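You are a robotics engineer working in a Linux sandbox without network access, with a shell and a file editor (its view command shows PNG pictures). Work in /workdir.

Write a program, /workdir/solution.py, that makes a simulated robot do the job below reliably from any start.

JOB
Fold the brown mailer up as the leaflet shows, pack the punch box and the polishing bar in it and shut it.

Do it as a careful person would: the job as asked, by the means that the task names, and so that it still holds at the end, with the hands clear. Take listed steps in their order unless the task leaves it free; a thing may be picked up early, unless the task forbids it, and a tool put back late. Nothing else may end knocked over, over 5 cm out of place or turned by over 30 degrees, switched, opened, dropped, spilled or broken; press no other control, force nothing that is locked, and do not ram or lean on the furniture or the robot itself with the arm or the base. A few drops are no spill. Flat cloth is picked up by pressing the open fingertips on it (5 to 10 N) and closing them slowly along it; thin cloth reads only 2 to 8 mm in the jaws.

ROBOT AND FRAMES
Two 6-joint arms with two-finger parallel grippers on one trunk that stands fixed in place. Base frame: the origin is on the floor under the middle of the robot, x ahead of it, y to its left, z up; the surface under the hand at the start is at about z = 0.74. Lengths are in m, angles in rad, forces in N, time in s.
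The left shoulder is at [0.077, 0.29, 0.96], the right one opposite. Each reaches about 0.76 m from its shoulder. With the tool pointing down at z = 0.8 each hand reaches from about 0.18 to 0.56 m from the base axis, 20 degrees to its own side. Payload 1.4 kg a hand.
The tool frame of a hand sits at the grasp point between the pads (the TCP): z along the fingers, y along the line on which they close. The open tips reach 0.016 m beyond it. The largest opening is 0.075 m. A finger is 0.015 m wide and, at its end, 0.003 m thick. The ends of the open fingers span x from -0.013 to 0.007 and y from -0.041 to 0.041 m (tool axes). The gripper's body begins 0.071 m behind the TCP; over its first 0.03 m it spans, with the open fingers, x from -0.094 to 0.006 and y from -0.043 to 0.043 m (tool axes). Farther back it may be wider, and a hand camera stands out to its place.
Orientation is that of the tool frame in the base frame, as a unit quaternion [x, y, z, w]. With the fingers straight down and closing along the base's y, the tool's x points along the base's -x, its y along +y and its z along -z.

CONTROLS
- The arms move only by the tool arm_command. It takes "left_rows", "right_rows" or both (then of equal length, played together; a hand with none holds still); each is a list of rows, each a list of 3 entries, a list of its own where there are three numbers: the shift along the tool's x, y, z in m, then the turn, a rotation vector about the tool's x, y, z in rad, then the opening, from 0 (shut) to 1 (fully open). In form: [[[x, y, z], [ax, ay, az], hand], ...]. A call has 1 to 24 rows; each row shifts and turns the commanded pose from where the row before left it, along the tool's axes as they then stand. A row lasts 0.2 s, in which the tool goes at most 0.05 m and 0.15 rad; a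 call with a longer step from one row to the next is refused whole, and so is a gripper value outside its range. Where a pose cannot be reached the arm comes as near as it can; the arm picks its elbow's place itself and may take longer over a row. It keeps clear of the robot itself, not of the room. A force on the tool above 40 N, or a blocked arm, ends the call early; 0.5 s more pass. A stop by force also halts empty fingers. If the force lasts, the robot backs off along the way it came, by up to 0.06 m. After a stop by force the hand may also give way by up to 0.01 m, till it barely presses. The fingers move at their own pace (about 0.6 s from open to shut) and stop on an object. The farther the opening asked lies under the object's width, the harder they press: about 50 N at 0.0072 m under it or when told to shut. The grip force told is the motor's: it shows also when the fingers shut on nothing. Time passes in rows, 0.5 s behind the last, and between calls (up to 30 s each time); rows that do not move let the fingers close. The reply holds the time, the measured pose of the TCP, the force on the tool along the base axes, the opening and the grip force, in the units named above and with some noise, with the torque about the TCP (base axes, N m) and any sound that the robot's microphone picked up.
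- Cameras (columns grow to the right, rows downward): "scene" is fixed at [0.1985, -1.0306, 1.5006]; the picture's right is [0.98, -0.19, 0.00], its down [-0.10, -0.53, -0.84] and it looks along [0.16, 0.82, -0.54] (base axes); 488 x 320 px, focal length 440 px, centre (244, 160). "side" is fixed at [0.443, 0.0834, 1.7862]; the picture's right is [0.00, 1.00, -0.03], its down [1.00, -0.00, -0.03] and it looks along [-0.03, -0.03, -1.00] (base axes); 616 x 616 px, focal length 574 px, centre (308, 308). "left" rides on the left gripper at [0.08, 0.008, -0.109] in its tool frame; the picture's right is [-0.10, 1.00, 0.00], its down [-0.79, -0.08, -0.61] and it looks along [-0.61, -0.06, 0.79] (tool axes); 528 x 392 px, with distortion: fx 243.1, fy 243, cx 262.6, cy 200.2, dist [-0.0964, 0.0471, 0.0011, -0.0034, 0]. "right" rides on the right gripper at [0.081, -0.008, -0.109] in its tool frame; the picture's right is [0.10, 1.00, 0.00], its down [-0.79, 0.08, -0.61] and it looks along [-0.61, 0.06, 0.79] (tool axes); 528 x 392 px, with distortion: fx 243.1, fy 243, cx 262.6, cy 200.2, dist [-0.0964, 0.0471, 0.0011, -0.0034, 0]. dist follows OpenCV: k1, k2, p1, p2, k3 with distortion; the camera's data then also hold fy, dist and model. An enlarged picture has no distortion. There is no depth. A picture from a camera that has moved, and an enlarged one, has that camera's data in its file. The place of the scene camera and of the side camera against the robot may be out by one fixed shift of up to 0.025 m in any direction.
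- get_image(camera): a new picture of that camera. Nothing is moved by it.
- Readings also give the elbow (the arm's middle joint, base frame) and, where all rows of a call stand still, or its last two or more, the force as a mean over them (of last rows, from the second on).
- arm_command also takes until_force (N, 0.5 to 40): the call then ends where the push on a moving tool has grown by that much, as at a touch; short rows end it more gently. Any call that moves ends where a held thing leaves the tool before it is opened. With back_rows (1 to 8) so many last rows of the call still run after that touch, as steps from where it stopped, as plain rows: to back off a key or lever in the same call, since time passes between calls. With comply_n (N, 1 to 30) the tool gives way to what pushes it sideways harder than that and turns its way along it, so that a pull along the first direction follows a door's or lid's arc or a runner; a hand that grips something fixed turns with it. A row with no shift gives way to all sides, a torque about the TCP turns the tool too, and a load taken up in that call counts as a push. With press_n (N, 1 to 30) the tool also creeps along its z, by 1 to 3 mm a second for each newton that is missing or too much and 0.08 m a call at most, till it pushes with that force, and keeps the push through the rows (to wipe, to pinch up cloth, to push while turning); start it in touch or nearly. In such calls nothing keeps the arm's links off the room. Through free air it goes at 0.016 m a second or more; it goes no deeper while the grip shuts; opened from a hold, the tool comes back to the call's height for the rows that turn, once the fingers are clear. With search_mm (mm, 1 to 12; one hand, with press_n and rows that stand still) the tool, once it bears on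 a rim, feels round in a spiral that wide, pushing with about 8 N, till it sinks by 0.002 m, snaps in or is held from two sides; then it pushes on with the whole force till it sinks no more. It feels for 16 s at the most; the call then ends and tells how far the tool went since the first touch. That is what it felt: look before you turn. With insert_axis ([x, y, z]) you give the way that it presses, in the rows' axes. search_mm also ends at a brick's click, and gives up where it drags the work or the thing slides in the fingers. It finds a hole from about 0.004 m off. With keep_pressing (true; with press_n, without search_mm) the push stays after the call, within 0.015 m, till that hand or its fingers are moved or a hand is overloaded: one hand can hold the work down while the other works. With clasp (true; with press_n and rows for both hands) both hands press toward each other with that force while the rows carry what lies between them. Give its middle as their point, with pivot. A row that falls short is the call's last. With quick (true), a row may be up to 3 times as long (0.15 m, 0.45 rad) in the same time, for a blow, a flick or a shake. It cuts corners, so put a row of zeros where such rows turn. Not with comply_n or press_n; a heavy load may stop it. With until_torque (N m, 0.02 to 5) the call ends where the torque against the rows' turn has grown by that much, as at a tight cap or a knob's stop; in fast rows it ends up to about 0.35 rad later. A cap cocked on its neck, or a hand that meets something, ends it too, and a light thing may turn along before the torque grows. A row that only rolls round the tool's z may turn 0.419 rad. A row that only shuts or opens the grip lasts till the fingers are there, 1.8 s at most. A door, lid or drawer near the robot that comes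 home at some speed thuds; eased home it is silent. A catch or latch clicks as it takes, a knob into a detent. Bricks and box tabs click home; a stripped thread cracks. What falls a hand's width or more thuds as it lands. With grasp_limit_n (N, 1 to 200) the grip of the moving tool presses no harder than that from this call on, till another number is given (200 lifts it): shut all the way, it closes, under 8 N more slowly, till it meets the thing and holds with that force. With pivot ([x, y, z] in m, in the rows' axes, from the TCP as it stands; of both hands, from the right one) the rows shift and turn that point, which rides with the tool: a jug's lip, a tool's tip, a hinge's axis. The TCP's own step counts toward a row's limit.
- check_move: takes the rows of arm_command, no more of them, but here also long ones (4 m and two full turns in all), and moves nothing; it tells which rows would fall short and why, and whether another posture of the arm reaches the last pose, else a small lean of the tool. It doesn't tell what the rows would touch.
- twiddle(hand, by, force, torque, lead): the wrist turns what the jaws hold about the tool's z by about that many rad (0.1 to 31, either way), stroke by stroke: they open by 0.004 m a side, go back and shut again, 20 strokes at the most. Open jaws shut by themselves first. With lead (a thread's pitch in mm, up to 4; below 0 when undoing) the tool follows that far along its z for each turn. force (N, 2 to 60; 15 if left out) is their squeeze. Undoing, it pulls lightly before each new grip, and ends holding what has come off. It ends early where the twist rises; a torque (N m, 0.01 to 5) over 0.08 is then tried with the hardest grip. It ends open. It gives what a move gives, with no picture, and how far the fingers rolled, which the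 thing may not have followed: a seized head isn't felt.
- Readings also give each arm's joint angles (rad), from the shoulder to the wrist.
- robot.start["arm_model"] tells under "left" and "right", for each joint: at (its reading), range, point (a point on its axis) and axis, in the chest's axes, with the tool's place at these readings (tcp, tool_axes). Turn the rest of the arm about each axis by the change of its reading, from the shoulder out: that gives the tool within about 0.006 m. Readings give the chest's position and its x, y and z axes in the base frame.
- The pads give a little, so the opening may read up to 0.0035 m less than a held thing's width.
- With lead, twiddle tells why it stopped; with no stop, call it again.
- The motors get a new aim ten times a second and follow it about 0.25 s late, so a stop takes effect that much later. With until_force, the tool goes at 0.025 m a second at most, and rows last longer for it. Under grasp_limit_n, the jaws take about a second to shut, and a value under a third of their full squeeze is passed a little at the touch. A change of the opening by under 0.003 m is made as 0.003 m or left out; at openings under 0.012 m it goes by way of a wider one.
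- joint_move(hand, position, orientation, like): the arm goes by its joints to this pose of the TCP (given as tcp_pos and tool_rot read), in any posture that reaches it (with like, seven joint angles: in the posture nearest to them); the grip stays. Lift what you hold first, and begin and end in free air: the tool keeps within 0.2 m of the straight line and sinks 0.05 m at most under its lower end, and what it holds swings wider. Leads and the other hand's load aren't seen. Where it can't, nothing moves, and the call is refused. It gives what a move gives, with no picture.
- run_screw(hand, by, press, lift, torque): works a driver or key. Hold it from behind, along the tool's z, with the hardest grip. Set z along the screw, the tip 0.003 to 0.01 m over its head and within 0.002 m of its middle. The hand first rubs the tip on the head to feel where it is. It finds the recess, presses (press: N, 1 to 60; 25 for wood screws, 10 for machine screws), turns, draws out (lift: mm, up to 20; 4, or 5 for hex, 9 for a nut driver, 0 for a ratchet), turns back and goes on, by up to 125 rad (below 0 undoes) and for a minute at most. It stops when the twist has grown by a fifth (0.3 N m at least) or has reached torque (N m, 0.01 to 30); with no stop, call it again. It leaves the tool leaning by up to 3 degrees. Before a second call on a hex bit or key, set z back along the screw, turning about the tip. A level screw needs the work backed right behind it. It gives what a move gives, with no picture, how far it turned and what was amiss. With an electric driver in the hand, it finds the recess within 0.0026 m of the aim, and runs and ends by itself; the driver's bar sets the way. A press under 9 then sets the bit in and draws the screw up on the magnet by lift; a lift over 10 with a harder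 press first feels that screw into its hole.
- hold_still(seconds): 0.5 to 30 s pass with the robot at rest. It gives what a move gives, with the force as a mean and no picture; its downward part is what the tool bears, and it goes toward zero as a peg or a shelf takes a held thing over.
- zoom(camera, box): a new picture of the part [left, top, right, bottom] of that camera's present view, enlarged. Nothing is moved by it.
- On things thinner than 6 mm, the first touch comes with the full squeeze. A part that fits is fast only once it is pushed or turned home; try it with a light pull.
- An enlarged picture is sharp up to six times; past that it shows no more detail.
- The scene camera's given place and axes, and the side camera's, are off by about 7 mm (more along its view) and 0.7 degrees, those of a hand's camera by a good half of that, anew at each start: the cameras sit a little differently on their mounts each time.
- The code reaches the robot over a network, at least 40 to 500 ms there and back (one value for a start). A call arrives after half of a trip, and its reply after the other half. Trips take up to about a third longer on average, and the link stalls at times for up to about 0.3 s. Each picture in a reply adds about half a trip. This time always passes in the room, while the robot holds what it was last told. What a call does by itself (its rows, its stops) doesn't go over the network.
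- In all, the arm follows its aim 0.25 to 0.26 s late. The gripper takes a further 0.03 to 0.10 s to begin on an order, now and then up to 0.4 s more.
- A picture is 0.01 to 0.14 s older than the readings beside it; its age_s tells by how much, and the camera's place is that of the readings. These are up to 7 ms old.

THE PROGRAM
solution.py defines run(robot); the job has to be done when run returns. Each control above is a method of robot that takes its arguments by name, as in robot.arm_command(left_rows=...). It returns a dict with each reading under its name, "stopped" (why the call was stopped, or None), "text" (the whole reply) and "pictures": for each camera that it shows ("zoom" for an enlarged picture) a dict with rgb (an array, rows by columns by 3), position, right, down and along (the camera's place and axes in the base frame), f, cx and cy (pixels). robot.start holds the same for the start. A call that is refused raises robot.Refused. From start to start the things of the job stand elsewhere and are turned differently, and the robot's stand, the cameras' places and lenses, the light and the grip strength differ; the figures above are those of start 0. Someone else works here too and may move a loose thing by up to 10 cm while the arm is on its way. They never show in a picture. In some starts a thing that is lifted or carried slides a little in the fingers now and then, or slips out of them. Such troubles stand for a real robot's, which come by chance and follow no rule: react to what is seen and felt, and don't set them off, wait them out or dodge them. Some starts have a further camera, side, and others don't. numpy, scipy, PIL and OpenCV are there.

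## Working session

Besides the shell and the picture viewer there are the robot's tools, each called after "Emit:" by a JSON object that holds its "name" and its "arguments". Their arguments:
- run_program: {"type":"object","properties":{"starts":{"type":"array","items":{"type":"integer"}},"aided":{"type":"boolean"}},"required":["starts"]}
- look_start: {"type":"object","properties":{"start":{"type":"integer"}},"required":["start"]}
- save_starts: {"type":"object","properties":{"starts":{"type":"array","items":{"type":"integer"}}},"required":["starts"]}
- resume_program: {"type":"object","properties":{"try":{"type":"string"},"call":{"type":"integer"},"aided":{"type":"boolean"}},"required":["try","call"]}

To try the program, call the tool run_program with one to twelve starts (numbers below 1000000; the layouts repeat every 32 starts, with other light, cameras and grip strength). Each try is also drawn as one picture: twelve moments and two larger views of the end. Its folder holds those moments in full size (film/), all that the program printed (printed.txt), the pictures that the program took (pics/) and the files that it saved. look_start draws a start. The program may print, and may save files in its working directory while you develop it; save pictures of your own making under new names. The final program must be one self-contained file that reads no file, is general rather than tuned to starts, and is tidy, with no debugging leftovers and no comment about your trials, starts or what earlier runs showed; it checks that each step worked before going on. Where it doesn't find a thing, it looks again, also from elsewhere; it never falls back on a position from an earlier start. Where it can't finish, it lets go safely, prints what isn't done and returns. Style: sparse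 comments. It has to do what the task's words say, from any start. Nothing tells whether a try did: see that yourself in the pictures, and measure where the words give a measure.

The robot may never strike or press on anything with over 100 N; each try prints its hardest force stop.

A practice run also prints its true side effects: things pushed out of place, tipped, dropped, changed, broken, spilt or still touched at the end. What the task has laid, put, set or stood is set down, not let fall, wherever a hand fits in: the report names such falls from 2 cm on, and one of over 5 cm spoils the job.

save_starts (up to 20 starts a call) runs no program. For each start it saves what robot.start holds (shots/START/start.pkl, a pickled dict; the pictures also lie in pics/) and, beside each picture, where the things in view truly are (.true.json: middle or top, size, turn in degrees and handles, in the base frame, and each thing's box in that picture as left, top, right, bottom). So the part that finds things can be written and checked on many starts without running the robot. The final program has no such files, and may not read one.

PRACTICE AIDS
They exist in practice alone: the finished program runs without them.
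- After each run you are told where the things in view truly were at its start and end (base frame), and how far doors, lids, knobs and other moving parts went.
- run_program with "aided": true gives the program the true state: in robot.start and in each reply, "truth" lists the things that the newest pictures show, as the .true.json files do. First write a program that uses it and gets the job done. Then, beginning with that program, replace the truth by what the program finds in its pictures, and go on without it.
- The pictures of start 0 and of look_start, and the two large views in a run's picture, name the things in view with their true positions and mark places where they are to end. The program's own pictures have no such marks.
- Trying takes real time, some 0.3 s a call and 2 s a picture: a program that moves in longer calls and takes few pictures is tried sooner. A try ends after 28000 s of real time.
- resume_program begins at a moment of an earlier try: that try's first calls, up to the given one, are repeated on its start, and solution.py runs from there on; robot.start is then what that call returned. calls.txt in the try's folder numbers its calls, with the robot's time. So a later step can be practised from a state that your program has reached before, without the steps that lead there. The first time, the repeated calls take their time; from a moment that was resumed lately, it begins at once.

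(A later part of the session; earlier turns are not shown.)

View /workdir/pics/ends2_075.png

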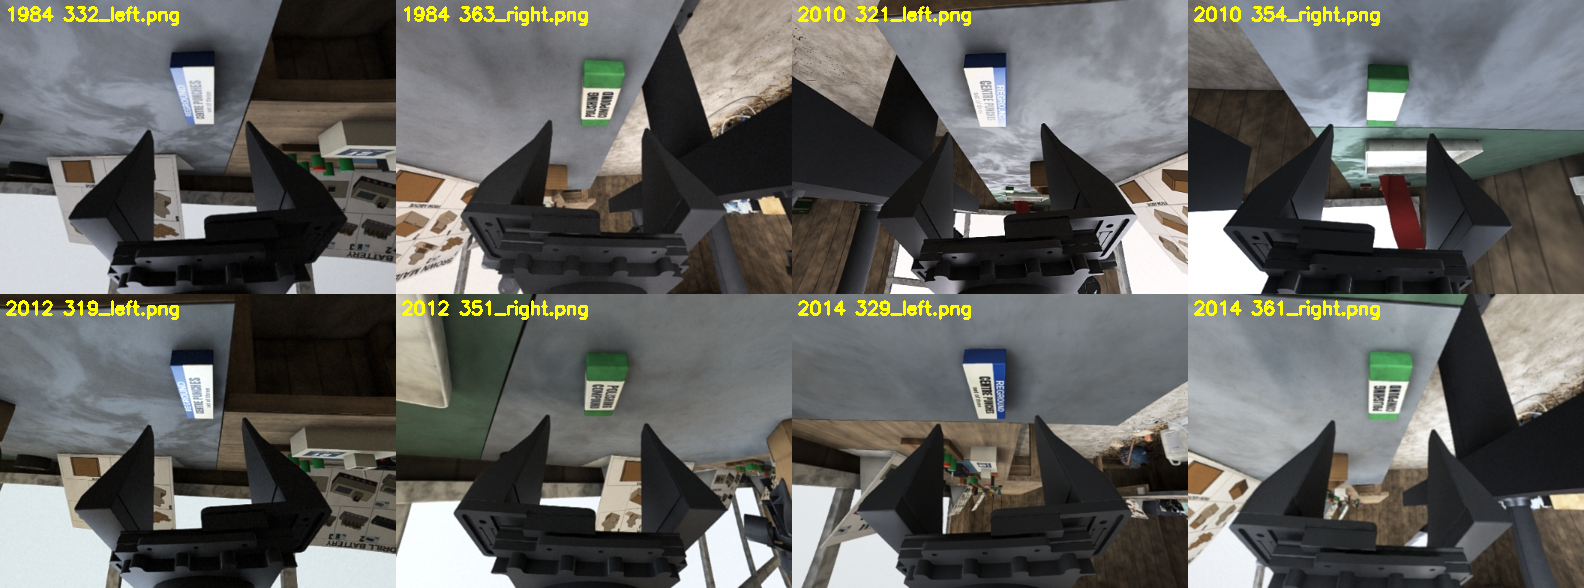

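```bash
cd /workdir && sed -n '667,822p' src/g_job.py; cat src/c_arm.py
```

```text
    def packed(self, name):
        return name not in self.items and any(tinted_area(view, name, self.mailer) > 2e-4 for view in self.views)

    # Wings, tuck flap and lid

    def fold_wing(self, hand):
        """Pushes the wing on the hand's side round, then squeezes it against the lid."""
        m = self.mailer.of(hand)
        axes = axes_of(m.dir(cos(72), -sin(72), 0, 'lid'), m.dir(-sin(72), -cos(72), 0, 'lid'))

        def contact(angle, gap=None, push=0):
            bent = m.to(wing=angle)
            return jaw_on(bent.at(98, np.interp(angle, (100, 150), (158, 150)), -1.5, 'wing'), bent.dir(0, 0, -1, 'wing'), axes,
                          m.dir(0, 0, 1, 'lid'), np.interp(angle, (30, 90), (0, 44)) if gap is None else gap, push)

        start = m['wing'] - 22
        self.enter(hand, contact(start), contact(start).gap, m.dir(.04, 0, -.012))
        push = self.sweep(hand, m, 'wing', contact, start, 105, .031, 3.3, 6)
        hand.line(contact(118, 39, push * .7), contact(130, 33, push * .3), contact(142, 26), contact(152, 20), contact(163, 14), step=.01)
        self.braced(hand)
        self.wait(3)
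        hand.line(contact(140, 30), contact(120, 40), contact(100, 46), contact(75, 46), step=.015)
        hand.shift(m.dir(.06, 0, .01))
        self.go()
        self.mailer = m.to(wing=91)

    def offer_lid(self):
        if self.holder is not self.left or not self.mailer.near(self.home(.43, 0, 7), .015, 4):
            self.hold_lid(self.left, self.home(.43, 0, 7))
            self.upright()
            self.look()

    def fold_first_wing(self):
        self.offer_lid()
        self.fold_wing(self.right)

    def pinch_tuck(self, hand, v):
        way = self.mailer.of(hand).grip('tuck', 18, v, -135, -1)
        self.pinch(hand, way, 30, -.06 * way.axes[:, 2])

    def fold_tuck(self):
        """Bends the tuck flap in a pinch, then pushes it farther with the upper finger."""
        self.offer_lid()
        hand, m = self.right, self.mailer.of(self.right)
        self.pinch_tuck(hand, 230)
        hand.line(*[m.to(tuck=tuck).grip('tuck', 18, 230, -135, -1) for tuck in np.linspace(m['tuck'], 72, 6)], step=.012)
        self.go()
        axes, normal = hand.way.axes, m.to(tuck=72).dir(0, 0, 1, 'tuck')

        def contact(angle, gap=32, push=0):
            bent = m.to(tuck=angle)
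            return Way(bent.at(20, 236, -1.5, 'tuck') + normal * gap / 2e3, axes, gap, bent.dir(0, 0, push, 'tuck'))

        hand.line(contact(72, 16, 1.5), contact(70, 32, 2), Way(), step=.006)
        self.braced(hand)
        self.sweep(hand, m, 'tuck', contact, 70, 124, .036, 6.2, 9)
        self.wait(2)
        hand.line(contact(105, 32, 2), contact(85, 32, 1), contact(60, 32), step=.012)
        self.braced(hand)
        hand.withdraw(.05)
        self.go()
        self.mailer = m.to(tuck=73)

    def fold_last_wing(self, hand):
        """With a bent wing the lid offers no hold, so the other hand holds the tuck flap."""
        other = self.other(hand)
        self.fetch(self.home(.43, 0, 4))
        self.pinch_tuck(other, 220)
        other.line(Way(force=-2 * UP), Way(force=-4.6 * UP))
        self.go()
        mailer = self.mailer
        self.let_go()
        self.mailer = mailer
        self.fold_wing(hand)
        other.withdraw(.05, 34)
        self.go()
        self.mailer = self.mailer.to(lid=8)

    def lower_lid(self, hand, m):
        """Squeezes the tuck flap in and carries the lid down, while the other hand keeps the box from sliding."""
        other, lid, tuck = self.other(hand), m['lid'], m['tuck']
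        self.retire(hand)
        self.press(other, m.of(other).at(76, -15, 59.5), other.aim(85, 50, 80), -10 * UP)

        def corner(more, tuck, tilt, *contact):
            return vee(m, lid + more, tuck, min(lid + more + tilt, 28), *contact)

        above = corner(0, tuck, -22, (0, 0), 39, 13).shifted(UP * .012)
        self.enter(hand, above, above.gap, UP * .03)
        self.go()
        steps = (1, tuck, (0, 0), 39, 12), (4, 86, (1, 0), 39, 10), (7, 97, (1.8, -.4), 39, 9), (10, 107, (2.5, -.9), 38, 8)
        hand.line(*[corner(more, angle, -24, *contact) for more, angle, *contact in steps if angle >= tuck], Way(), step=.004)
        hand.line(corner(13, 114, -27, (2.7, -.4), 36, 4), corner(17, 119, -30, (2.3, .8), 34), Way(), Way(), step=.004)
        self.go()
        if hand.opening < hand.way.gap + 5:
            steps = (40, 12, (2.8, 1)), (48, 20, (2.8, .8)), (56, 26, (2.8, .6)), (62, 28, (3, .4)), (68, 28, (3.5, .2))
            hand.line(*[vee(m, angle, 119, tilt, force) for angle, tilt, force in steps if angle > min(lid + 17, 65)], step=.006)
            self.go()
        if hand.opening > hand.way.gap + 5 or norm(hand.lag()) > .014:
            hand.line(corner(17, 100, -24, (0, 0), 39, 15), corner(5, 70, -22, (0, 0), 39, 15), step=.008)
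            hand.shift(UP * .03)
            self.go()
            raise Trouble('the lid does not come down')
        self.mailer = m.to(lid=68, tuck=115)
        other.shift(m.dir(-.015, 0, .03))
        self.go()

    def shut(self):
        """One hand brings the lid down till the tuck flap is in; the other presses it home."""
        hand, other = self.hands
        self.fetch(self.home(.43, 0, 4))
        for each in self.hands:
            if self.angle(each, 'wing') < 82 and self.mailer['lid'] < 25:
                self.fold_last_wing(each)
                self.look(['wingL', 'wingR', 'lid', 'tuck'])
        if lowered := self.mailer['lid'] < 62:
            self.lower_lid(hand, self.mailer.of(hand))
        m, axes = self.mailer.of(other), other.aim(80, 42)

        def on_lid(more, push=0):
            return Way(m.to(lid=min(m['lid'] + more, 91)).at(42, 178, -1.5, 'lid') - tip_corner(axes, UP), axes, 0, -push * UP)

        self.travel(other, on_lid(-8).shifted(m.dir(.05, 0, .05)))
        other.line(on_lid(-6).shifted(UP * .01))
        other.line(on_lid(2), on_lid(4, 3), step=.006)
        self.go()
        if lowered:
            hand.withdraw(.08, 46)
            self.go()
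        other.line(on_lid(14, 4), on_lid(30, 5), on_lid(30, 9), step=.006)
        self.wait(20)
        other.shift(UP * .06)
        self.go()
        self.mailer = m.to(lid=91, tuck=90)

    # The whole

    def recover(self):
        """Lays a held item back and takes the hands off whatever they touch."""
        self.holder = None
        for hand in self.hands:
            hand.cancel()
        for hand in self.hands:
            if len(hand.load) and hand.opening > 12:
                with suppress(Trouble):
                    self.lay(hand, *self.taken)
        with suppress(Trouble):
            for hand in self.hands:
                hand.load = hand.load[:0]
                hand.line(Way(gap=min(OPEN, hand.opening + 25) if hand.opening > 1 else None, force=ZERO))
                hand.pause(2)
                for way in (-.05 * hand.way.axes[:, 2], UP * .04):
                    if self.ease(hand, hand.way.shifted(way)) > 0:
                        hand.shift(way)
            self.go(grasp_limit_n=200)

# ---------------------------------------------------------------- the arms

Q_LOW = vec(-2.583, -1.536, .39, -1.536, .035, -2.059)
Q_HIGH = vec(3.019, 2.059, 3.054, 1.536, 3.107, 2.059)
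UPPER_ARM, FOREARM, ELBOW_BEND, WRIST = .264, .2522, .2402, .074
WRIST_TO_TCP, TCP_TO_TIP = vec(.0438, 0, .1665), vec(0, 0, .016)
STIFFNESS, FRICTION = vec(80, 80, 80, 10, 10, 10), vec(.3, .55, .55, .06, .05, .05)
GIVE = vec(0, .018, .013, .084, .105, 0)
CAMERA_MOUNT = {1: (vec(.080, .008, -.1093), rot(np.radians([-28.45, -31.38, 91.8]))),
                -1: (vec(.080, -.008, -.1086), rot(np.radians([-30.58, -27.72, 81.1])))}
OPEN = 75
FINGER_BALLS = vec((1.5, 1.5, 11, 5), (0, 2, 2, 7), (-10, 2, 1, 6), (-1, 3, -11, 8), (-19, 3, -11, 8), (-2, 6, -27, 10),
                   (-19, 5, -27, 10), (-34, 4, -28, 8), (-4, 9, -45, 12), (-28, 8, -45, 12), (-54, 6, -45, 10),
                   (-78, 6, -54, 10)) / 1e3
BODY_BALLS = vec(*[(x, y, -80, 24) for x in (-74, -44, -14) for y in (-23, 0, 23)],
                 *[(-43, 0, z, 33) for z in (-115, -150, -185)],
                 (15, 0, -122, 13), (42, 0, -122, 13), (86, -10, -122, 24), (86, 10, -122, 24)) / 1e3


def mount_point(side):
    return vec(.06, .3 * side, .96)


def forward(side, q):
    """TCP, tool axes and the arm's joint places; q may be a stack of postures."""
    q = np.asarray(q)[..., None]
    yaw = -side * q[..., 0, :]
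    out, across = AHEAD * np.cos(yaw) + LEFT * np.sin(yaw), LEFT * np.cos(yaw) - AHEAD * np.sin(yaw)

    def link(pitch):
        return out * np.sin(pitch) + UP * np.cos(pitch)

    pitch = q[..., 1:4, :].sum(-2)
    shoulder = mount_point(side) + .02 * out
    elbow = shoulder + UPPER_ARM * link(q[..., 1, :])
    cuff = elbow + FOREARM * link(q[..., 1, :] + q[..., 2, :] - ELBOW_BEND)
    wrist = cuff + WRIST * link(pitch)
    axes = (np.stack([link(pitch + np.pi / 2), across, link(pitch)], -1)
            @ rot(-side * (q[..., 4, :] - np.pi / 2) * AHEAD) @ rot(-side * q[..., 5, :] * UP))
    return wrist + axes @ WRIST_TO_TCP, axes, (shoulder, elbow, cuff, wrist, across)


def inverse(side, tcp, axes):
    """The posture for a TCP pose, or None beyond the arm's length."""
    wrist = tcp - axes @ WRIST_TO_TCP - mount_point(side)
    yaw = np.arctan2(wrist[1], wrist[0])
    out, across, z = vec(np.cos(yaw), np.sin(yaw), 0), vec(-np.sin(yaw), np.cos(yaw), 0), axes[:, 2]
    pitch = np.arctan2(z @ out, z[2]) % (2 * np.pi)
    reach, height = wrist @ out - .02 - WRIST * np.sin(pitch), wrist[2] - WRIST * np.cos(pitch)
    fold = (reach ** 2 + height ** 2 - UPPER_ARM ** 2 - FOREARM ** 2) / (2 * UPPER_ARM * FOREARM)
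    if abs(fold) > 1:
        return None
    elbow = np.arccos(fold)
    lift = np.arctan2(reach, height) - np.arctan2(FOREARM * np.sin(elbow), UPPER_ARM + FOREARM * fold)
    x = out * np.cos(pitch) - UP * np.sin(pitch)
    return vec(-side * yaw, lift, elbow + ELBOW_BEND, pitch - lift - elbow - ELBOW_BEND,
               np.pi / 2 + side * np.arcsin(np.clip(z @ across, -1, 1)),
               -side * np.arctan2(axes[:, 0] @ np.cross(z, x), axes[:, 0] @ x))


def sag(q):
    """How far the joints give under the arm's weight, beyond their readings."""
    lift, elbow, cuff, wrist = (q[..., k] for k in (1, 2, 3, 4))
    pitch = lift + elbow + cuff
    hand = (WRIST + .05 * np.sin(wrist)) * np.sin(pitch)
    forearm = hand + FOREARM * np.sin(lift + elbow - ELBOW_BEND)
    levers = [0 * lift, forearm + UPPER_ARM * np.sin(lift), forearm, hand, -.05 * np.cos(wrist) * np.cos(pitch), 0 * lift]
    return np.stack(levers, -1) * GIVE


def joint_room(q):
    return -1 if q is None else min((q - Q_LOW).min(), (Q_HIGH - q).min())


def tip_corner(axes, normal, gap=0):
    """From the middle of the fingertips to their corner that first meets a face with this normal."""
    x, y, _ = np.clip(normal @ axes / .08, -1, 1)
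    return axes @ vec(1.5 - 5.5 * x, -(gap / 2 + 3) * y, 0) / 1e3


@dataclass
class Way:
    """A waypoint: fingertips, tool axes, finger gap and the force to exert. None keeps what was."""
    tip: np.ndarray = None
    axes: np.ndarray = None
    gap: float = None
    force: np.ndarray = None

    def shifted(self, by):
        return replace(self, tip=self.tip + by)


class Hand:
    """One arm: its calibration, the waypoint it is sent to and the rows that wait to be played."""

    def __init__(self, name, side, reading):
        self.name, self.side = name, side
        self.errors = np.zeros(18)
        self.load = np.zeros((0, 4))
        self.read(reading)
        self.restart(min(OPEN, self.opening))
        self.adrift = False

    def read(self, reading):
        self.tcp = vec(*reading[self.name + '_tcp_pos']), Rotation.from_quat(reading[self.name + '_tool_rot']).as_matrix()
        self.measured = inverse(self.side, *self.tcp)
        self.opening, self.angles = reading[self.name + '_opening'] * 1e3, list(reading[self.name + '_joint angles'])

    def restart(self, gap):
        self.command, self.sent = self.tcp, (Way(*self.tool(self.measured), gap, ZERO), self.measured, np.zeros(6))
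        self.adrift = True
        self.cancel()

    def calibrate(self, errors):
        self.errors = errors
        self.sent = replace(self.way, **dict(zip(('tip', 'axes'), self.tool(self.q)))), self.q, self.slack
        self.cancel()

    def cancel(self):
        self.way, self.q, self.slack, self.rows = *self.sent, []

    def tool(self, q, errors=None):
        """True fingertips and tool axes. The errors: joint zeros, shift and turn of the arm and of its camera."""
        errors = self.errors if errors is None else errors
        tcp, axes, _ = forward(self.side, q + errors[:6] + sag(q))
        tilt, base = rot(errors[9:12]), mount_point(self.side)
        return base + errors[6:9] + (tcp + axes @ TCP_TO_TIP - base) @ tilt.T, tilt @ axes

    def posture(self, tip, axes):
        tilt, base = rot(self.errors[9:12]), mount_point(self.side)
        q = inverse(self.side, base + (tip - axes @ TCP_TO_TIP - base - self.errors[6:9]) @ tilt, tilt.T @ axes)
        return None if q is None else q - self.errors[:6] - sag(q - self.errors[:6])

    def reach(self, way):
        """The posture for a waypoint. At the arm's limits the tool leans a little, while its tips keep their place."""
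        def misfit(q):
            tip, axes = self.tool(q)
            return np.r_[(tip - way.tip) * 60, rotvec(axes @ way.axes.T)]

        q, limits = self.posture(way.tip, way.axes), (Q_LOW + .02, Q_HIGH - .02)
        if joint_room(q) > .02:
            return q
        fit = least_squares(misfit, np.clip(self.q if q is None else q, *limits), bounds=limits, xtol=1e-5)
        if norm(fit.fun) > np.radians(15):
            raise Trouble(f'the {self.name} arm cannot reach')
        return fit.x

    def camera(self, q, errors=None):
        errors = self.errors if errors is None else errors
        tip, axes = self.tool(q, errors)
        place, turn = CAMERA_MOUNT[self.side]
        return tip + axes @ (place + errors[12:15] - TCP_TO_TIP), axes @ rot(errors[15:]) @ turn

    def aim(self, azimuth, lean, roll=0):
        """Tool axes: the fingers lean by so much toward an azimuth, counted from ahead toward the other side."""
        return about(UP, -self.side * azimuth) @ about(LEFT, -lean) @ DOWN @ about(UP, -self.side * roll)

    def balls(self, q, gap=None):
        """Balls (x, y, z, radius) that fill the hand, its load and the arm; q may be a stack."""
        finger = FINGER_BALLS + vec(0, (self.way.gap if gap is None else gap) / 2e3, 0, 0)
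        local = np.vstack([finger, finger * vec(1, -1, 1, 1), self.load, BODY_BALLS])
        tip, axes = self.tool(q)
        places = tip[..., None, :] + (local[:, :3] - TCP_TO_TIP) @ np.swapaxes(axes, -1, -2)
        shoulder, elbow, cuff, wrist, across = forward(self.side, q + self.errors[:6])[2]
        motor = np.cross(unit(wrist - cuff), across)
        knee = elbow + .057 * np.cross(unit(cuff - elbow), across)
        arm = [(wrist + k * motor, .038) for k in (.04, .065, .088)] + [((wrist + cuff) / 2, .034)]
        arm += [(cuff + (knee - cuff) * k, .046) for k in np.linspace(0, 1, 7)]
        arm += [(elbow + (shoulder - elbow) * k, .05) for k in np.linspace(0, 1, 5)]
        places = np.concatenate([places, np.stack([place for place, _ in arm], -2)], -2)
        radii = np.broadcast_to(np.r_[local[:, 3], [radius for _, radius in arm]], places.shape[:-1])
        return np.concatenate([places, radii[..., None]], -1)

    def jacobian(self, q):
        tips = self.tool(q + np.vstack([np.zeros(6), np.eye(6) * 1e-5]))[0]
        return (tips[1:] - tips[0]).T / 1e-5

    def lag(self):
        """How far the fingertips are from their waypoint."""
        return self.tool(self.measured)[0] - self.way.tip

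    def add(self, way):
        """Queues one row. The joints are springs, so the command leads by the force and by their friction."""
        q = self.reach(way)
        self.slack = np.clip(self.slack + (q - self.q) / .004, -1, 1)
        lead = (way.force @ self.jacobian(q) + .8 * FRICTION * self.slack) / STIFFNESS
        self.rows.append((*forward(self.side, np.clip(q + lead, Q_LOW, Q_HIGH))[:2], way))
        self.q, self.way = q, way

    def line(self, *ways, step=.03):
        for way in ways:
            a = self.way
            b = replace(a, **{key: value for key, value in vars(way).items() if value is not None})
            turn = rotvec(a.axes.T @ b.axes)
            count = int(np.ceil(max(1, norm(b.tip - a.tip) / step, norm(turn) / .09, norm(b.force - a.force) / 3.5) - 1e-6))
            for k in np.arange(1, count + 1) / count:
                self.add(Way(a.tip + (b.tip - a.tip) * k, a.axes @ rot(turn * k), b.gap, a.force + (b.force - a.force) * k))

    def pause(self, rows, **change):
        self.line(*[Way(**change)] * rows)

    def shift(self, by, step=.03):
        self.line(Way(force=ZERO), Way(self.way.tip + by), step=step)

    def withdraw(self, distance, gap=None):
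        self.line(Way(gap=gap, force=ZERO))
        self.pause(2)
        self.shift(-distance * self.way.axes[:, 2])

    def swing(self, q, gap):
        """Goes to a posture in a straight line of the joints."""
        start = self.q
        tips, axes = self.tool(np.linspace(start, q, 21))
        turns = norm(rotvec(np.swapaxes(axes[:-1], 1, 2) @ axes[1:]))
        count = int(20 * max(norm(np.diff(tips, axis=0)).max() / .04, turns.max() / .125, np.abs(q - start).max() / 2.6)) + 1
        for tip, axes in zip(*self.tool(np.linspace(start, q, count + 1)[1:])):
            self.add(Way(tip, axes, gap, ZERO))
```

```bash
cd /workdir && python3 - <<'E'
import cv2, numpy as np
t=[]
for s in (1984,2010,2012,2014):
    im=cv2.imread(f'runs/075_start{s}/film.png')[600:1000].copy()
    cv2.putText(im,str(s),(20,30),0,1,(0,255,255),2); t.append(im)
cv2.imwrite('pics/ends3.png',np.vstack(t))
E
cp solution.py bak/solution_075.py; rm -rf bak/src_075; cp -r src bak/src_075; cat mk.py; cat src/e_rig.py
```

```text
"""mk.py [final] [key=value ...] [from=run:stage]  -> solution.py"""
import sys,glob,pickle,base64
src=''.join(open(f).read() for f in sorted(glob.glob('/workdir/src/[a-g]*.py'))).rstrip()+'\n'
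if sys.argv[1:]==['final']: open('/workdir/solution.py','w').write(src); sys.exit()
cfg={}
for a in sys.argv[1:]:
    k,v=a.split('=')
    if k=='from':
        run,stage=v.split(':'); d,=glob.glob(f'/workdir/runs/{run}*' if '_' not in run else f'/workdir/runs/{run}')
        st=[s for s in pickle.load(open(d+'/log.pkl','rb'))['states'] if s['stage']==int(stage)][0]
        cfg['resume']=base64.b64encode(pickle.dumps(st)).decode(); print('resume',d.split('/')[-1],'call',st['n'])
    elif k=='spoil': cfg[k]={round(pickle.load(open(f'/workdir/shots/{n}/start.pkl','rb'))['left_tcp_pos'][0],4):st for n,st in eval(v).items()}
    elif k=='noside': cfg[k]=[round(pickle.load(open(f'/workdir/shots/{n}/start.pkl','rb'))['left_tcp_pos'][0],4) for n in eval(v+',')]
    else: cfg[k]=eval(v)
off=src[:src.index('# ---------------------------------------------------------------- the job')].count('\n')
open('/workdir/solution.py','w').write(src+f'\nOFFSET = {off}\nCFG = {cfg!r}\n'+open('/workdir/dev/hook.py').read())
# ---------------------------------------------------------------- the robot

FIXTURES = [upright_box((-1, -2, 0), (2, 2, TABLE)),
            upright_box((-.2, -.34, .8), (.185, .34, .875)),
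            upright_box((-.2, -.06, .8), (.06, .06, 2))]
JOINT_LEVER = vec(.45, .45, .3, .25, .22, .15)
MARGIN = .016


class Rig:
    """Moves the two arms round what is known to be in the way."""

    def __init__(self, robot):
        self.robot = robot
        self.hands = self.left, self.right = Hand('left', 1, robot.start), Hand('right', -1, robot.start)
        self.mailer = self.edge = self.holder = None
        self.items, self.widths = {}, {hand: .31 for hand in self.hands}
        self.random, self.clicked = np.random.default_rng(0), False

    def other(self, hand):
        return self.right if hand is self.left else self.left

    def go(self, **options):
        """Plays the queued rows of both hands together."""
        moving, count = [hand for hand in self.hands if hand.rows], max(len(hand.rows) for hand in self.hands)
        goals = {hand: hand.rows or [(*hand.command, hand.way)] for hand in self.hands}
        goals = {hand: rows + rows[-1:] * (count - len(rows)) for hand, rows in goals.items()}
        rows, steps = {hand.name + '_rows': [] for hand in moving}, []
        for step in range(count):
            aims = [goals[hand][step] for hand in moving]
            moves = [(tcp - hand.command[0], rotvec(hand.command[1].T @ axes)) for hand, (tcp, axes, _) in zip(moving, aims)]
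            parts = int(max(max(norm(shift) / .049, norm(turn) / .148) for shift, turn in moves)) + 1
            steps += [step] * parts
            for hand, (shift, turn), (tcp, axes, way) in zip(moving, moves, aims):
                for k in range(parts):
                    local = shift @ hand.command[1] @ rot(turn * k / parts) / parts
                    rows[hand.name + '_rows'].append([local.tolist(), (turn / parts).tolist(), min(1., way.gap / OPEN)])
                hand.command = tcp, axes
        for hand in moving:
            hand.sent, hand.rows = (hand.way, hand.q, hand.slack), []
        for start in range(0, len(steps), 24):
            reply = self.robot.arm_command(**{key: part[start:start + 24] for key, part in rows.items()}, **options)
            # A flap that folds away between the jaws reads as a lost hold; the move is then taken up again.
            lost = re.search(r'row (\d+).*left the tool', reply['stopped'] or '')
            if lost and not any(len(hand.load) for hand in self.hands):
                before = {hand: hand.tcp for hand in self.hands}
                self.take(dict(reply, stopped=None))
                for hand in self.hands:
                    hand.command, hand.adrift = hand.tcp if hand in moving else before[hand], True
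                    hand.rows = goals[hand][steps[start:][:int(lost[1])][-1]:]
                return self.go(**options)
            self.take(reply)

    def take(self, reply):
        for hand in self.hands:
            hand.read(reply)
        self.clicked |= 'click' in str(reply.get('heard'))
        reason = reply['stopped'] or next((str(text) for key, text in reply.items() if 'out of reach' in key), None)
        if reason:
            for hand in self.hands:
                hand.restart(hand.way.gap)
            raise Trouble(reason)

    def braced(self, hand):
        """Plays the hand's rows while the other hand leans against their push."""
        other, share = self.other(hand), vec(.8, .8, .5)
        force = other.way.force + hand.sent[0].force * share
        for _, _, way in hand.rows:
            other.add(replace(other.way, force=force - way.force * share))
        self.go()

    def settle(self, hand):
        """Plays the queued rows, then makes up for what a dragged load has held the hand back."""
        self.go()
        goal = hand.way.tip
        for _ in range(2):
            short = (goal - hand.way.tip - hand.lag()) * (1, 1, 0)
            if norm(short) > .005 and self.ease(hand, hand.way.shifted(short)) > 0:
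                hand.line(hand.way.shifted(short), Way(), step=.008)
                self.go()
        hand.line(Way(goal), step=.012)

    def wait(self, seconds):
        self.go()
        self.take(self.robot.hold_still(seconds=seconds))

    def leaflet(self):
        """x beyond which the leaflet may stand."""
        return max(.625, (self.edge or 0) + .39)

    def room(self):
        slant = about(LEFT, 25)
        return FIXTURES + [upright_box((.3, self.widths[self.left] + .09, 0), (2, 2, .82)),
                           upright_box((.2, -2, 0), (2, -self.widths[self.right] - .08, .79)),
                           (slant, vec(self.leaflet(), 0, TABLE) + slant[:, 0] * .5, vec(.5, 2, 2))]

    def obstacles(self):
        items = [item_box(name, pose) for name, pose in self.items.items()]
        return self.room() + items + (self.mailer.boxes() if self.mailer else [])

    def ease(self, hand, *ways):
        """How much room the joints have at the worst of these waypoints; below 0 if one cannot be taken."""
        postures = [hand.posture(way.tip, way.axes) for way in ways]
        least = min(map(joint_room, postures))
        if least < 0:
            return -1
        balls = hand.balls(np.array(postures), 0)[:, 2 * len(FINGER_BALLS) + len(hand.load):]
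        return least - .03 if (box_distance(balls[..., :3], self.room()) > balls[..., 3]).all() else -1

    def clearance(self, hand, balls):
        """How far each ball of this arm is from the room's things and from the space kept round the other arm."""
        other = self.other(hand)
        return np.minimum(box_distance(balls[..., :3], self.obstacles()) - balls[..., 3],
                          apart(balls, other.balls(other.q)) - .014)

    def route(self, hand, goal, gap):
        """Postures that lead to the goal: the shortest free way through a map that is checked only where needed."""
        ends = hand.balls(np.array([hand.q, goal]), gap)
        given = self.clearance(hand, ends) - .003

        def free(a, b, margin):
            balls = hand.balls(np.linspace(a, b, int(np.abs(b - a) @ JOINT_LEVER / .025) + 3), gap)
            eased = given[:, None] + .25 * norm(balls[..., :3] - ends[:, None, :, :3])
            return (self.clearance(hand, balls) >= np.minimum(margin, eased.min(0))).all()

        if free(hand.q, goal, MARGIN):
            return [goal]
        nodes = [hand.q, goal, hand.posture(vec(.33, .3 * hand.side, .97), hand.aim(50, 15))]
        for tip, axes in zip(*hand.tool(np.array(nodes[:2]))):
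            for way in (UP, -axes[:, 2], LEFT * hand.side, unit(UP + LEFT * hand.side)):
                nodes += [hand.posture(tip + way * length, axes) for length in (.04, .1)]
        for margin, more in ((MARGIN, 30), (MARGIN * .7, 50), (MARGIN * .4, 80)):
            for blend in self.random.dirichlet((1, 1, .5), more):
                nodes.append(blend @ np.array(nodes[:3]) + self.random.normal(0, .07, 6) / JOINT_LEVER * .7)
            nodes = nodes[:2] + [q for q in nodes[2:] if joint_room(q) > .03 and free(q, q, margin)]
            cost = cdist(*[np.array(nodes) * JOINT_LEVER] * 2) + .02
            checked = set()
            for _ in range(400):
                before = dijkstra(cost, indices=1, return_predecessors=True)[1]
                if before[0] < 0:
                    break
                path = [0]
                while path[-1] != 1:
                    path.append(before[path[-1]])
                for a, b in zip(path, path[1:]):
                    if (a, b) not in checked and not free(nodes[a], nodes[b], margin):
                        cost[a, b] = cost[b, a] = np.inf
                        break
                    checked.add((a, b))
                else:
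                    return [nodes[k] for k in path[1:]]
        raise Trouble(f'the {hand.name} arm finds no free way')

    def travel(self, hand, way, room=.06):
        """Queues a free way to a waypoint; an idle other hand makes room. The fingers close early and open late."""
        goal, other = hand.reach(way), self.other(hand)
        if other.way.gap == OPEN and apart(hand.balls(goal, way.gap), other.balls(other.q)).min() < room:
            self.go()
            self.retire(other)
        start = len(hand.rows)
        for q in self.route(hand, goal, way.gap):
            hand.swing(q, min(way.gap, hand.way.gap))
        for _, _, passed in hand.rows[start:][-4:]:
            passed.gap = way.gap

    def visit(self, hand, q):
        self.travel(hand, Way(*hand.tool(q), OPEN), 0)
        hand.pause(1)
        self.anchor(hand)

    def retire(self, *hands):
        for hand in hands:
            self.travel(hand, Way(vec(.31, .3 * hand.side, .98), hand.aim(55, 32), OPEN), -1)
            self.anchor(hand)

    def anchor(self, hand):
        """Plays the queued rows. After a stop the commanded pose is known only roughly; a joint move sets it anew."""
        self.go()
        if hand.adrift:
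            with suppress(self.robot.Refused):
                self.take(self.robot.joint_move(hand=hand.name, position=hand.command[0].tolist(), like=hand.angles,
                                                orientation=Rotation.from_matrix(hand.command[1]).as_quat().tolist()))
            hand.adrift = False
```

View /workdir/pics/ends3.png

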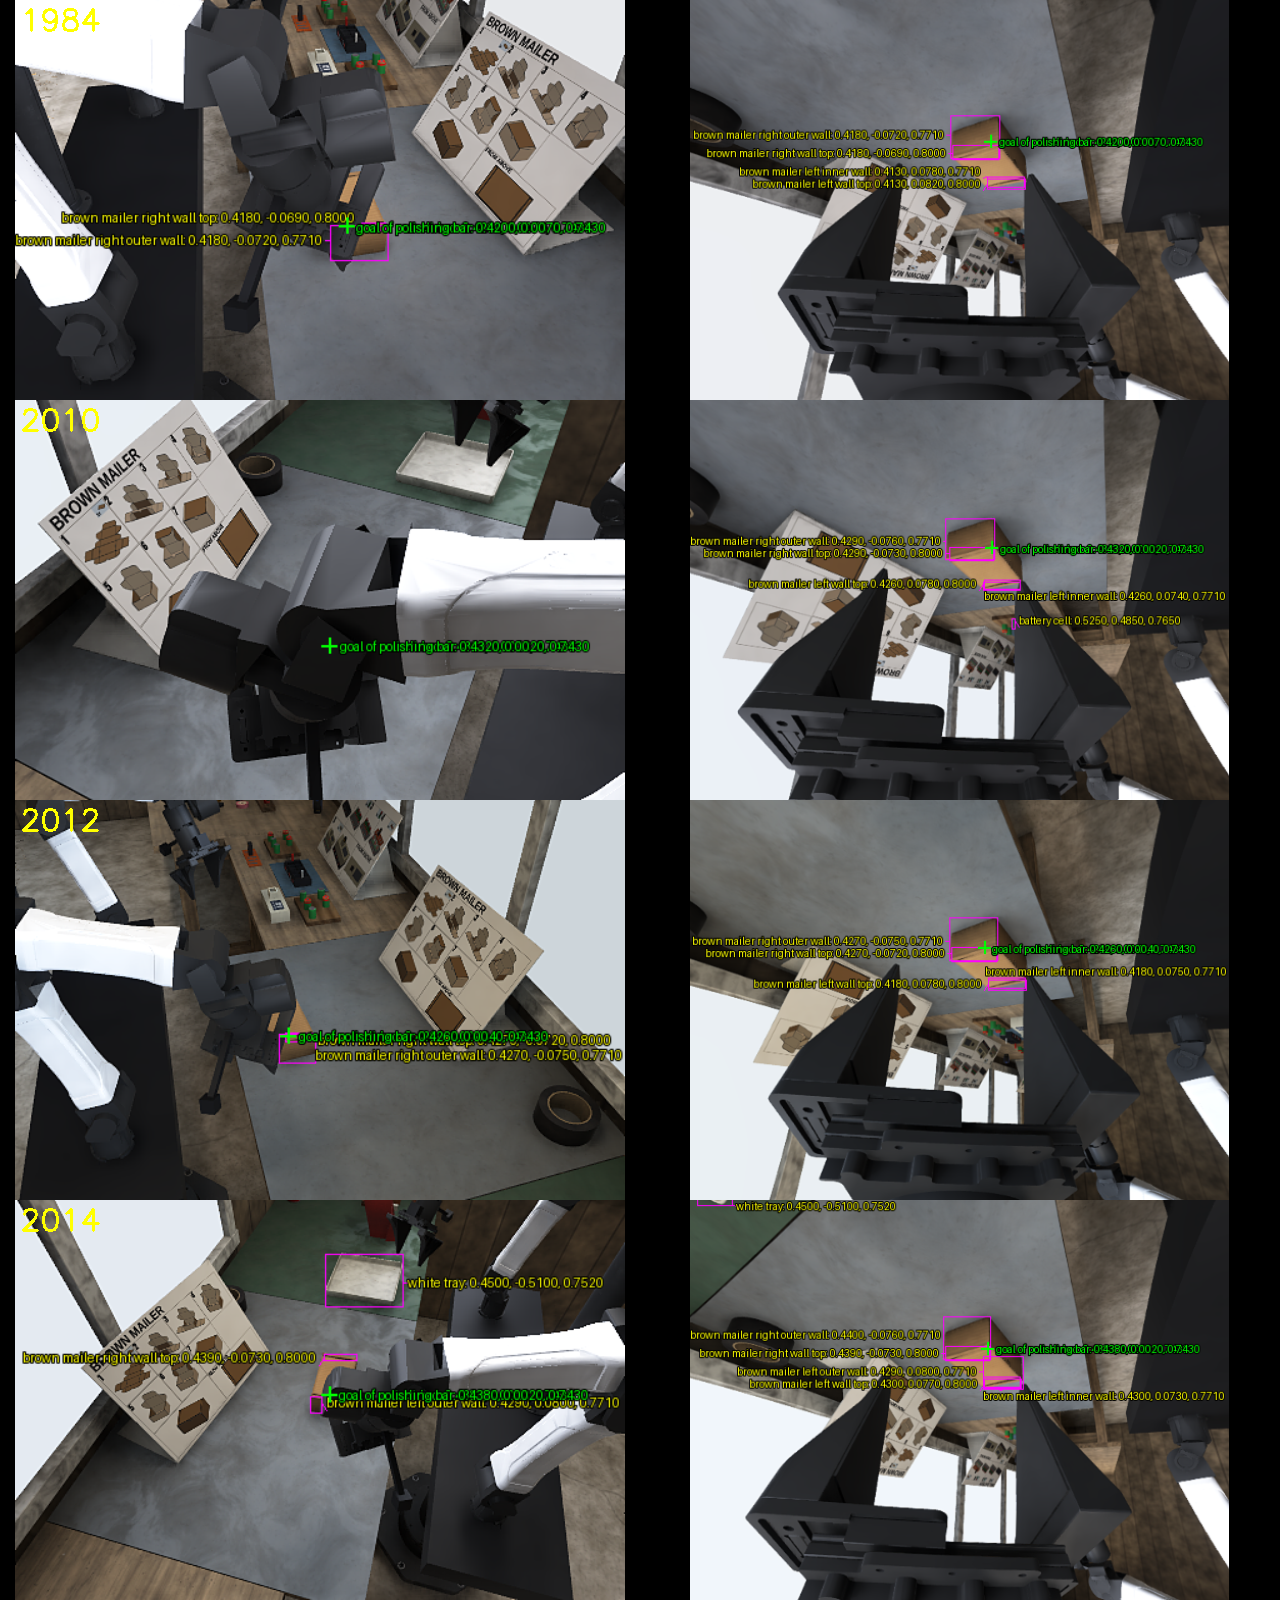

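```bash
cd /workdir
python3 mk.py tries=4 && cat dev/hook.py | head -120
```

```text
# ================================================================ development hook
import base64, pickle, traceback, time, builtins
np.set_printoptions(precision=1, suppress=True, linewidth=250)
LONG = {'front': 'front wall', 'back': 'back wall', 'lid': 'lid', 'tuck': 'tuck flap'}
MID = {'front': (0, -76.8), 'back': (0, 77.2), 'lid': (0, 152.4), 'tuck': (0, 224)}
for n_, w_, s_ in (('L', 'left', -1), ('R', 'right', 1)):
    for k_, v_, m_ in (('front_ear', 'front ear', (95.5, -75.5)), ('back_ear', 'back ear', (95.5, 75.5)), ('outer', 'outer wall', (108, 0)),
                       ('top', 'wall top', (140.8, 0)), ('inner', 'inner wall', (172.9, 0)), ('wing', 'lid wing', (88.3, 152.3))):
        LONG[k_ + n_] = w_ + ' ' + v_
        MID[k_ + n_] = (s_ * m_[0], m_[1])
LONG = {k: 'brown mailer ' + v for k, v in LONG.items()}
SHORT = {k: k.replace('front_ear', 'fe').replace('back_ear', 'be').replace('outer', 'o').replace('inner', 'i').replace('top', 't').replace('wing', 'w') for k in NAMES}


def true_state(T, fresh=None):
    m = T['brown mailer']
    creases = [T[LONG[k]]['now'] if LONG[k] in T else 0 for k in NAMES[1:]]
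    M = Mailer([0, 0, 0, *creases])
    names = [k for k in NAMES[1:] if LONG[k] in (fresh or T)]
    src = np.array([[0, 0]] + [M.at(*MID[k], 0, k)[:2] for k in names])
    dst = np.array([m['centre'][:2]] + [T[LONG[k]]['centre'][:2] for k in names])
    w = np.array([2.] + [1 if abs(M.axes[M.index(k)][2, 2]) > .99 else .3 for k in names])[:, None]
    x = least_squares(lambda x: np.r_[((src @ about(UP, x[2])[:2, :2].T + x[:2] - dst) * w).ravel(), .0015 * (x[2] - m['yaw'])], [*m['centre'][:2], m['yaw']]).x
    return np.r_[x, creases]


def short(state, ref=None, tol=1.5):
    s = f'{state[0] * 1e3:.0f},{state[1] * 1e3:.0f},{state[2]:.1f}'
    return s + ''.join(f' {SHORT[k]}={v:.0f}' for i, (k, v) in enumerate(zip(NAMES[1:], state[3:])) if abs(v - (0 if ref is None else ref[3 + i])) > tol)


class Spy:
    def __init__(s, robot):
        s.robot, s.start, s.n, s.T, s.fresh, s.job = robot, robot.start, 0, {}, {}, None
        s.trace, s.last, s.frame, s.t = open('trace.txt', 'w'), np.zeros(19), (ZERO, ZERO), 0
        s.items, s.Refused = {}, robot.Refused
        s.see(robot.start)

    def see(s, r):
        s.t = r.get('time', s.t)
        if r.get('truth'):
            s.fresh = {t['name']: t for t in r['truth']}
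            s.T.update(s.fresh)

    def cal(s, pose):
        a, b = s.frame
        turn = b[2] - a[2]
        return vec(*(b[:2] + about(UP, turn)[:2, :2] @ (vec(*pose[:2]) - a[:2])), wrap(pose[2] + turn))

    def state(s):
        if 'brown mailer' not in s.T:
            return None
        st = true_state(s.T, s.fresh)
        st[:3] = s.cal(st[:3])
        return st

    def tilt(s):
        g = lambda ks, sg: next((f"{np.degrees(np.arcsin(s.fresh[LONG[k]]['axis'][2] * e)):.0f}" for k, e in zip(ks, sg) if LONG[k] in s.fresh), '?')
        return f" tilt{s.T['brown mailer']['tilt']}(u{g(('back', 'front', 'lid', 'tuck'), (1, -1, 1, 1))},v{g(('outerL', 'outerR', 'innerL', 'innerR'), (1, -1, 1, -1))})"

    def __getattr__(s, name):
        def call(**a):
            r = getattr(s.robot, name)(**a)
            s.n += 1
            s.see(r)
            w = '<'.join(f'{f.name}:{f.lineno - OFFSET if f.lineno > OFFSET else ""}' for f in traceback.extract_stack()[::-1]
                         if f.filename == traceback.extract_stack()[-1].filename and f.name not in ('call', 'go', 'achieve', 'work', 'run', '<lambda>', '<listcomp>', '<module>', 'picture', 'glance', 'act'))
            x = f'#{s.n} {s.t:.0f}s {w}'
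            LOG['wall'].append((s.n, name, s.t, time.time(), time.process_time()))
            if name in ('arm_command', 'hold_still', 'joint_move'):
                st = s.state()
                if st is not None:
                    t = s.T['brown mailer']
                    x += ' | ' + short(st, s.last) + (s.tilt() if t['tilt'] else '')
                    s.last = np.where(np.abs(st - s.last) > 1.5, st, s.last)
                    for k in ITEM_HALF:
                        if k in s.T and np.abs((p := vec(*vec(*s.T[k]['centre']) * 1e3, s.T[k]['yaw'], s.T[k].get('tilt', 0))) - s.items.get(k, 0)).max() > 2.5:
                            s.items[k] = p
                            x += f' {k[:3]}(' + ','.join(f'{e:.0f}' for e in p) + ')'
                M = Mailer(st) if st is not None else s.job.mailer
                for h in s.job.hands:
                    if h.name + '_rows' in a or h.way.force.any():
                        q = inverse(h.side, vec(*r[h.name + '_tcp_pos']), Rotation.from_quat(r[h.name + '_tool_rot']).as_matrix())
                        tip = h.tool(q)[0]
                        R, o = (M.axes[0], M.origins[0]) if M else (np.eye(3), ZERO)
                        ints = lambda v: ','.join(f'{e:.0f}' for e in v)
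                        x += f' |{h.name[0]} {ints((tip - o) @ R * 1e3)} e{ints((tip - h.way.tip) @ R * 1e3)} F{ints(vec(*r[h.name + "_contact_force"]) @ R)} o{r[h.name + "_opening"] * 1e3:.{int(.006 < r[h.name + "_opening"] < .012)}f}' + (f'/{r[h.name + "_finger_force"]:.0f}N' if .006 < r[h.name + "_opening"] < .012 else '')
                if w.startswith(('seat', 'lock')) and st is not None:
                    M = M.of(next(h for h in s.job.hands if h is not s.job.holder))
                    tab = (M.at(204.4, 0, 0, 'inner') - M.origins[0]) @ M.axes[0] * 1e3
                    x += f" tab{abs(tab[0]):.2f},{tab[2]:.2f} o{M['outer']:.1f} t{M['top']:.1f} b{M['back']:.1f}"
                x += ''.join(f' {k}={r[k]}' for k in r if k in ('stopped', 'heard') and r[k] or 'out of reach' in k)
            else:
                x += ' ' + a.get('camera', '')
            s.trace.write(x + '\n')
            s.trace.flush()
            return r
        return call


def print(*a):
    builtins.print(f'#{SPY.n}', *a)
    SPY.trace.write('>>> ' + ' '.join(map(str, a)) + '\n')


def plain(o):
    if isinstance(o, Way):
        return ('Way', {k: plain(v) for k, v in vars(o).items()})
    if isinstance(o, Mailer):
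        return ('Mailer', (o.state, o.side))
    if isinstance(o, Hand):
        return ('Hand', o.name)
    if isinstance(o, View):
        return ('View', {k: v for k, v in vars(o).items() if k not in ('rgb', 'ridges', 'card', 'depth')})
    if isinstance(o, dict):
        return ('dict', [(plain(k), plain(v)) for k, v in o.items()])
    if isinstance(o, (list, tuple)):
        return (type(o).__name__, [plain(v) for v in o])
```

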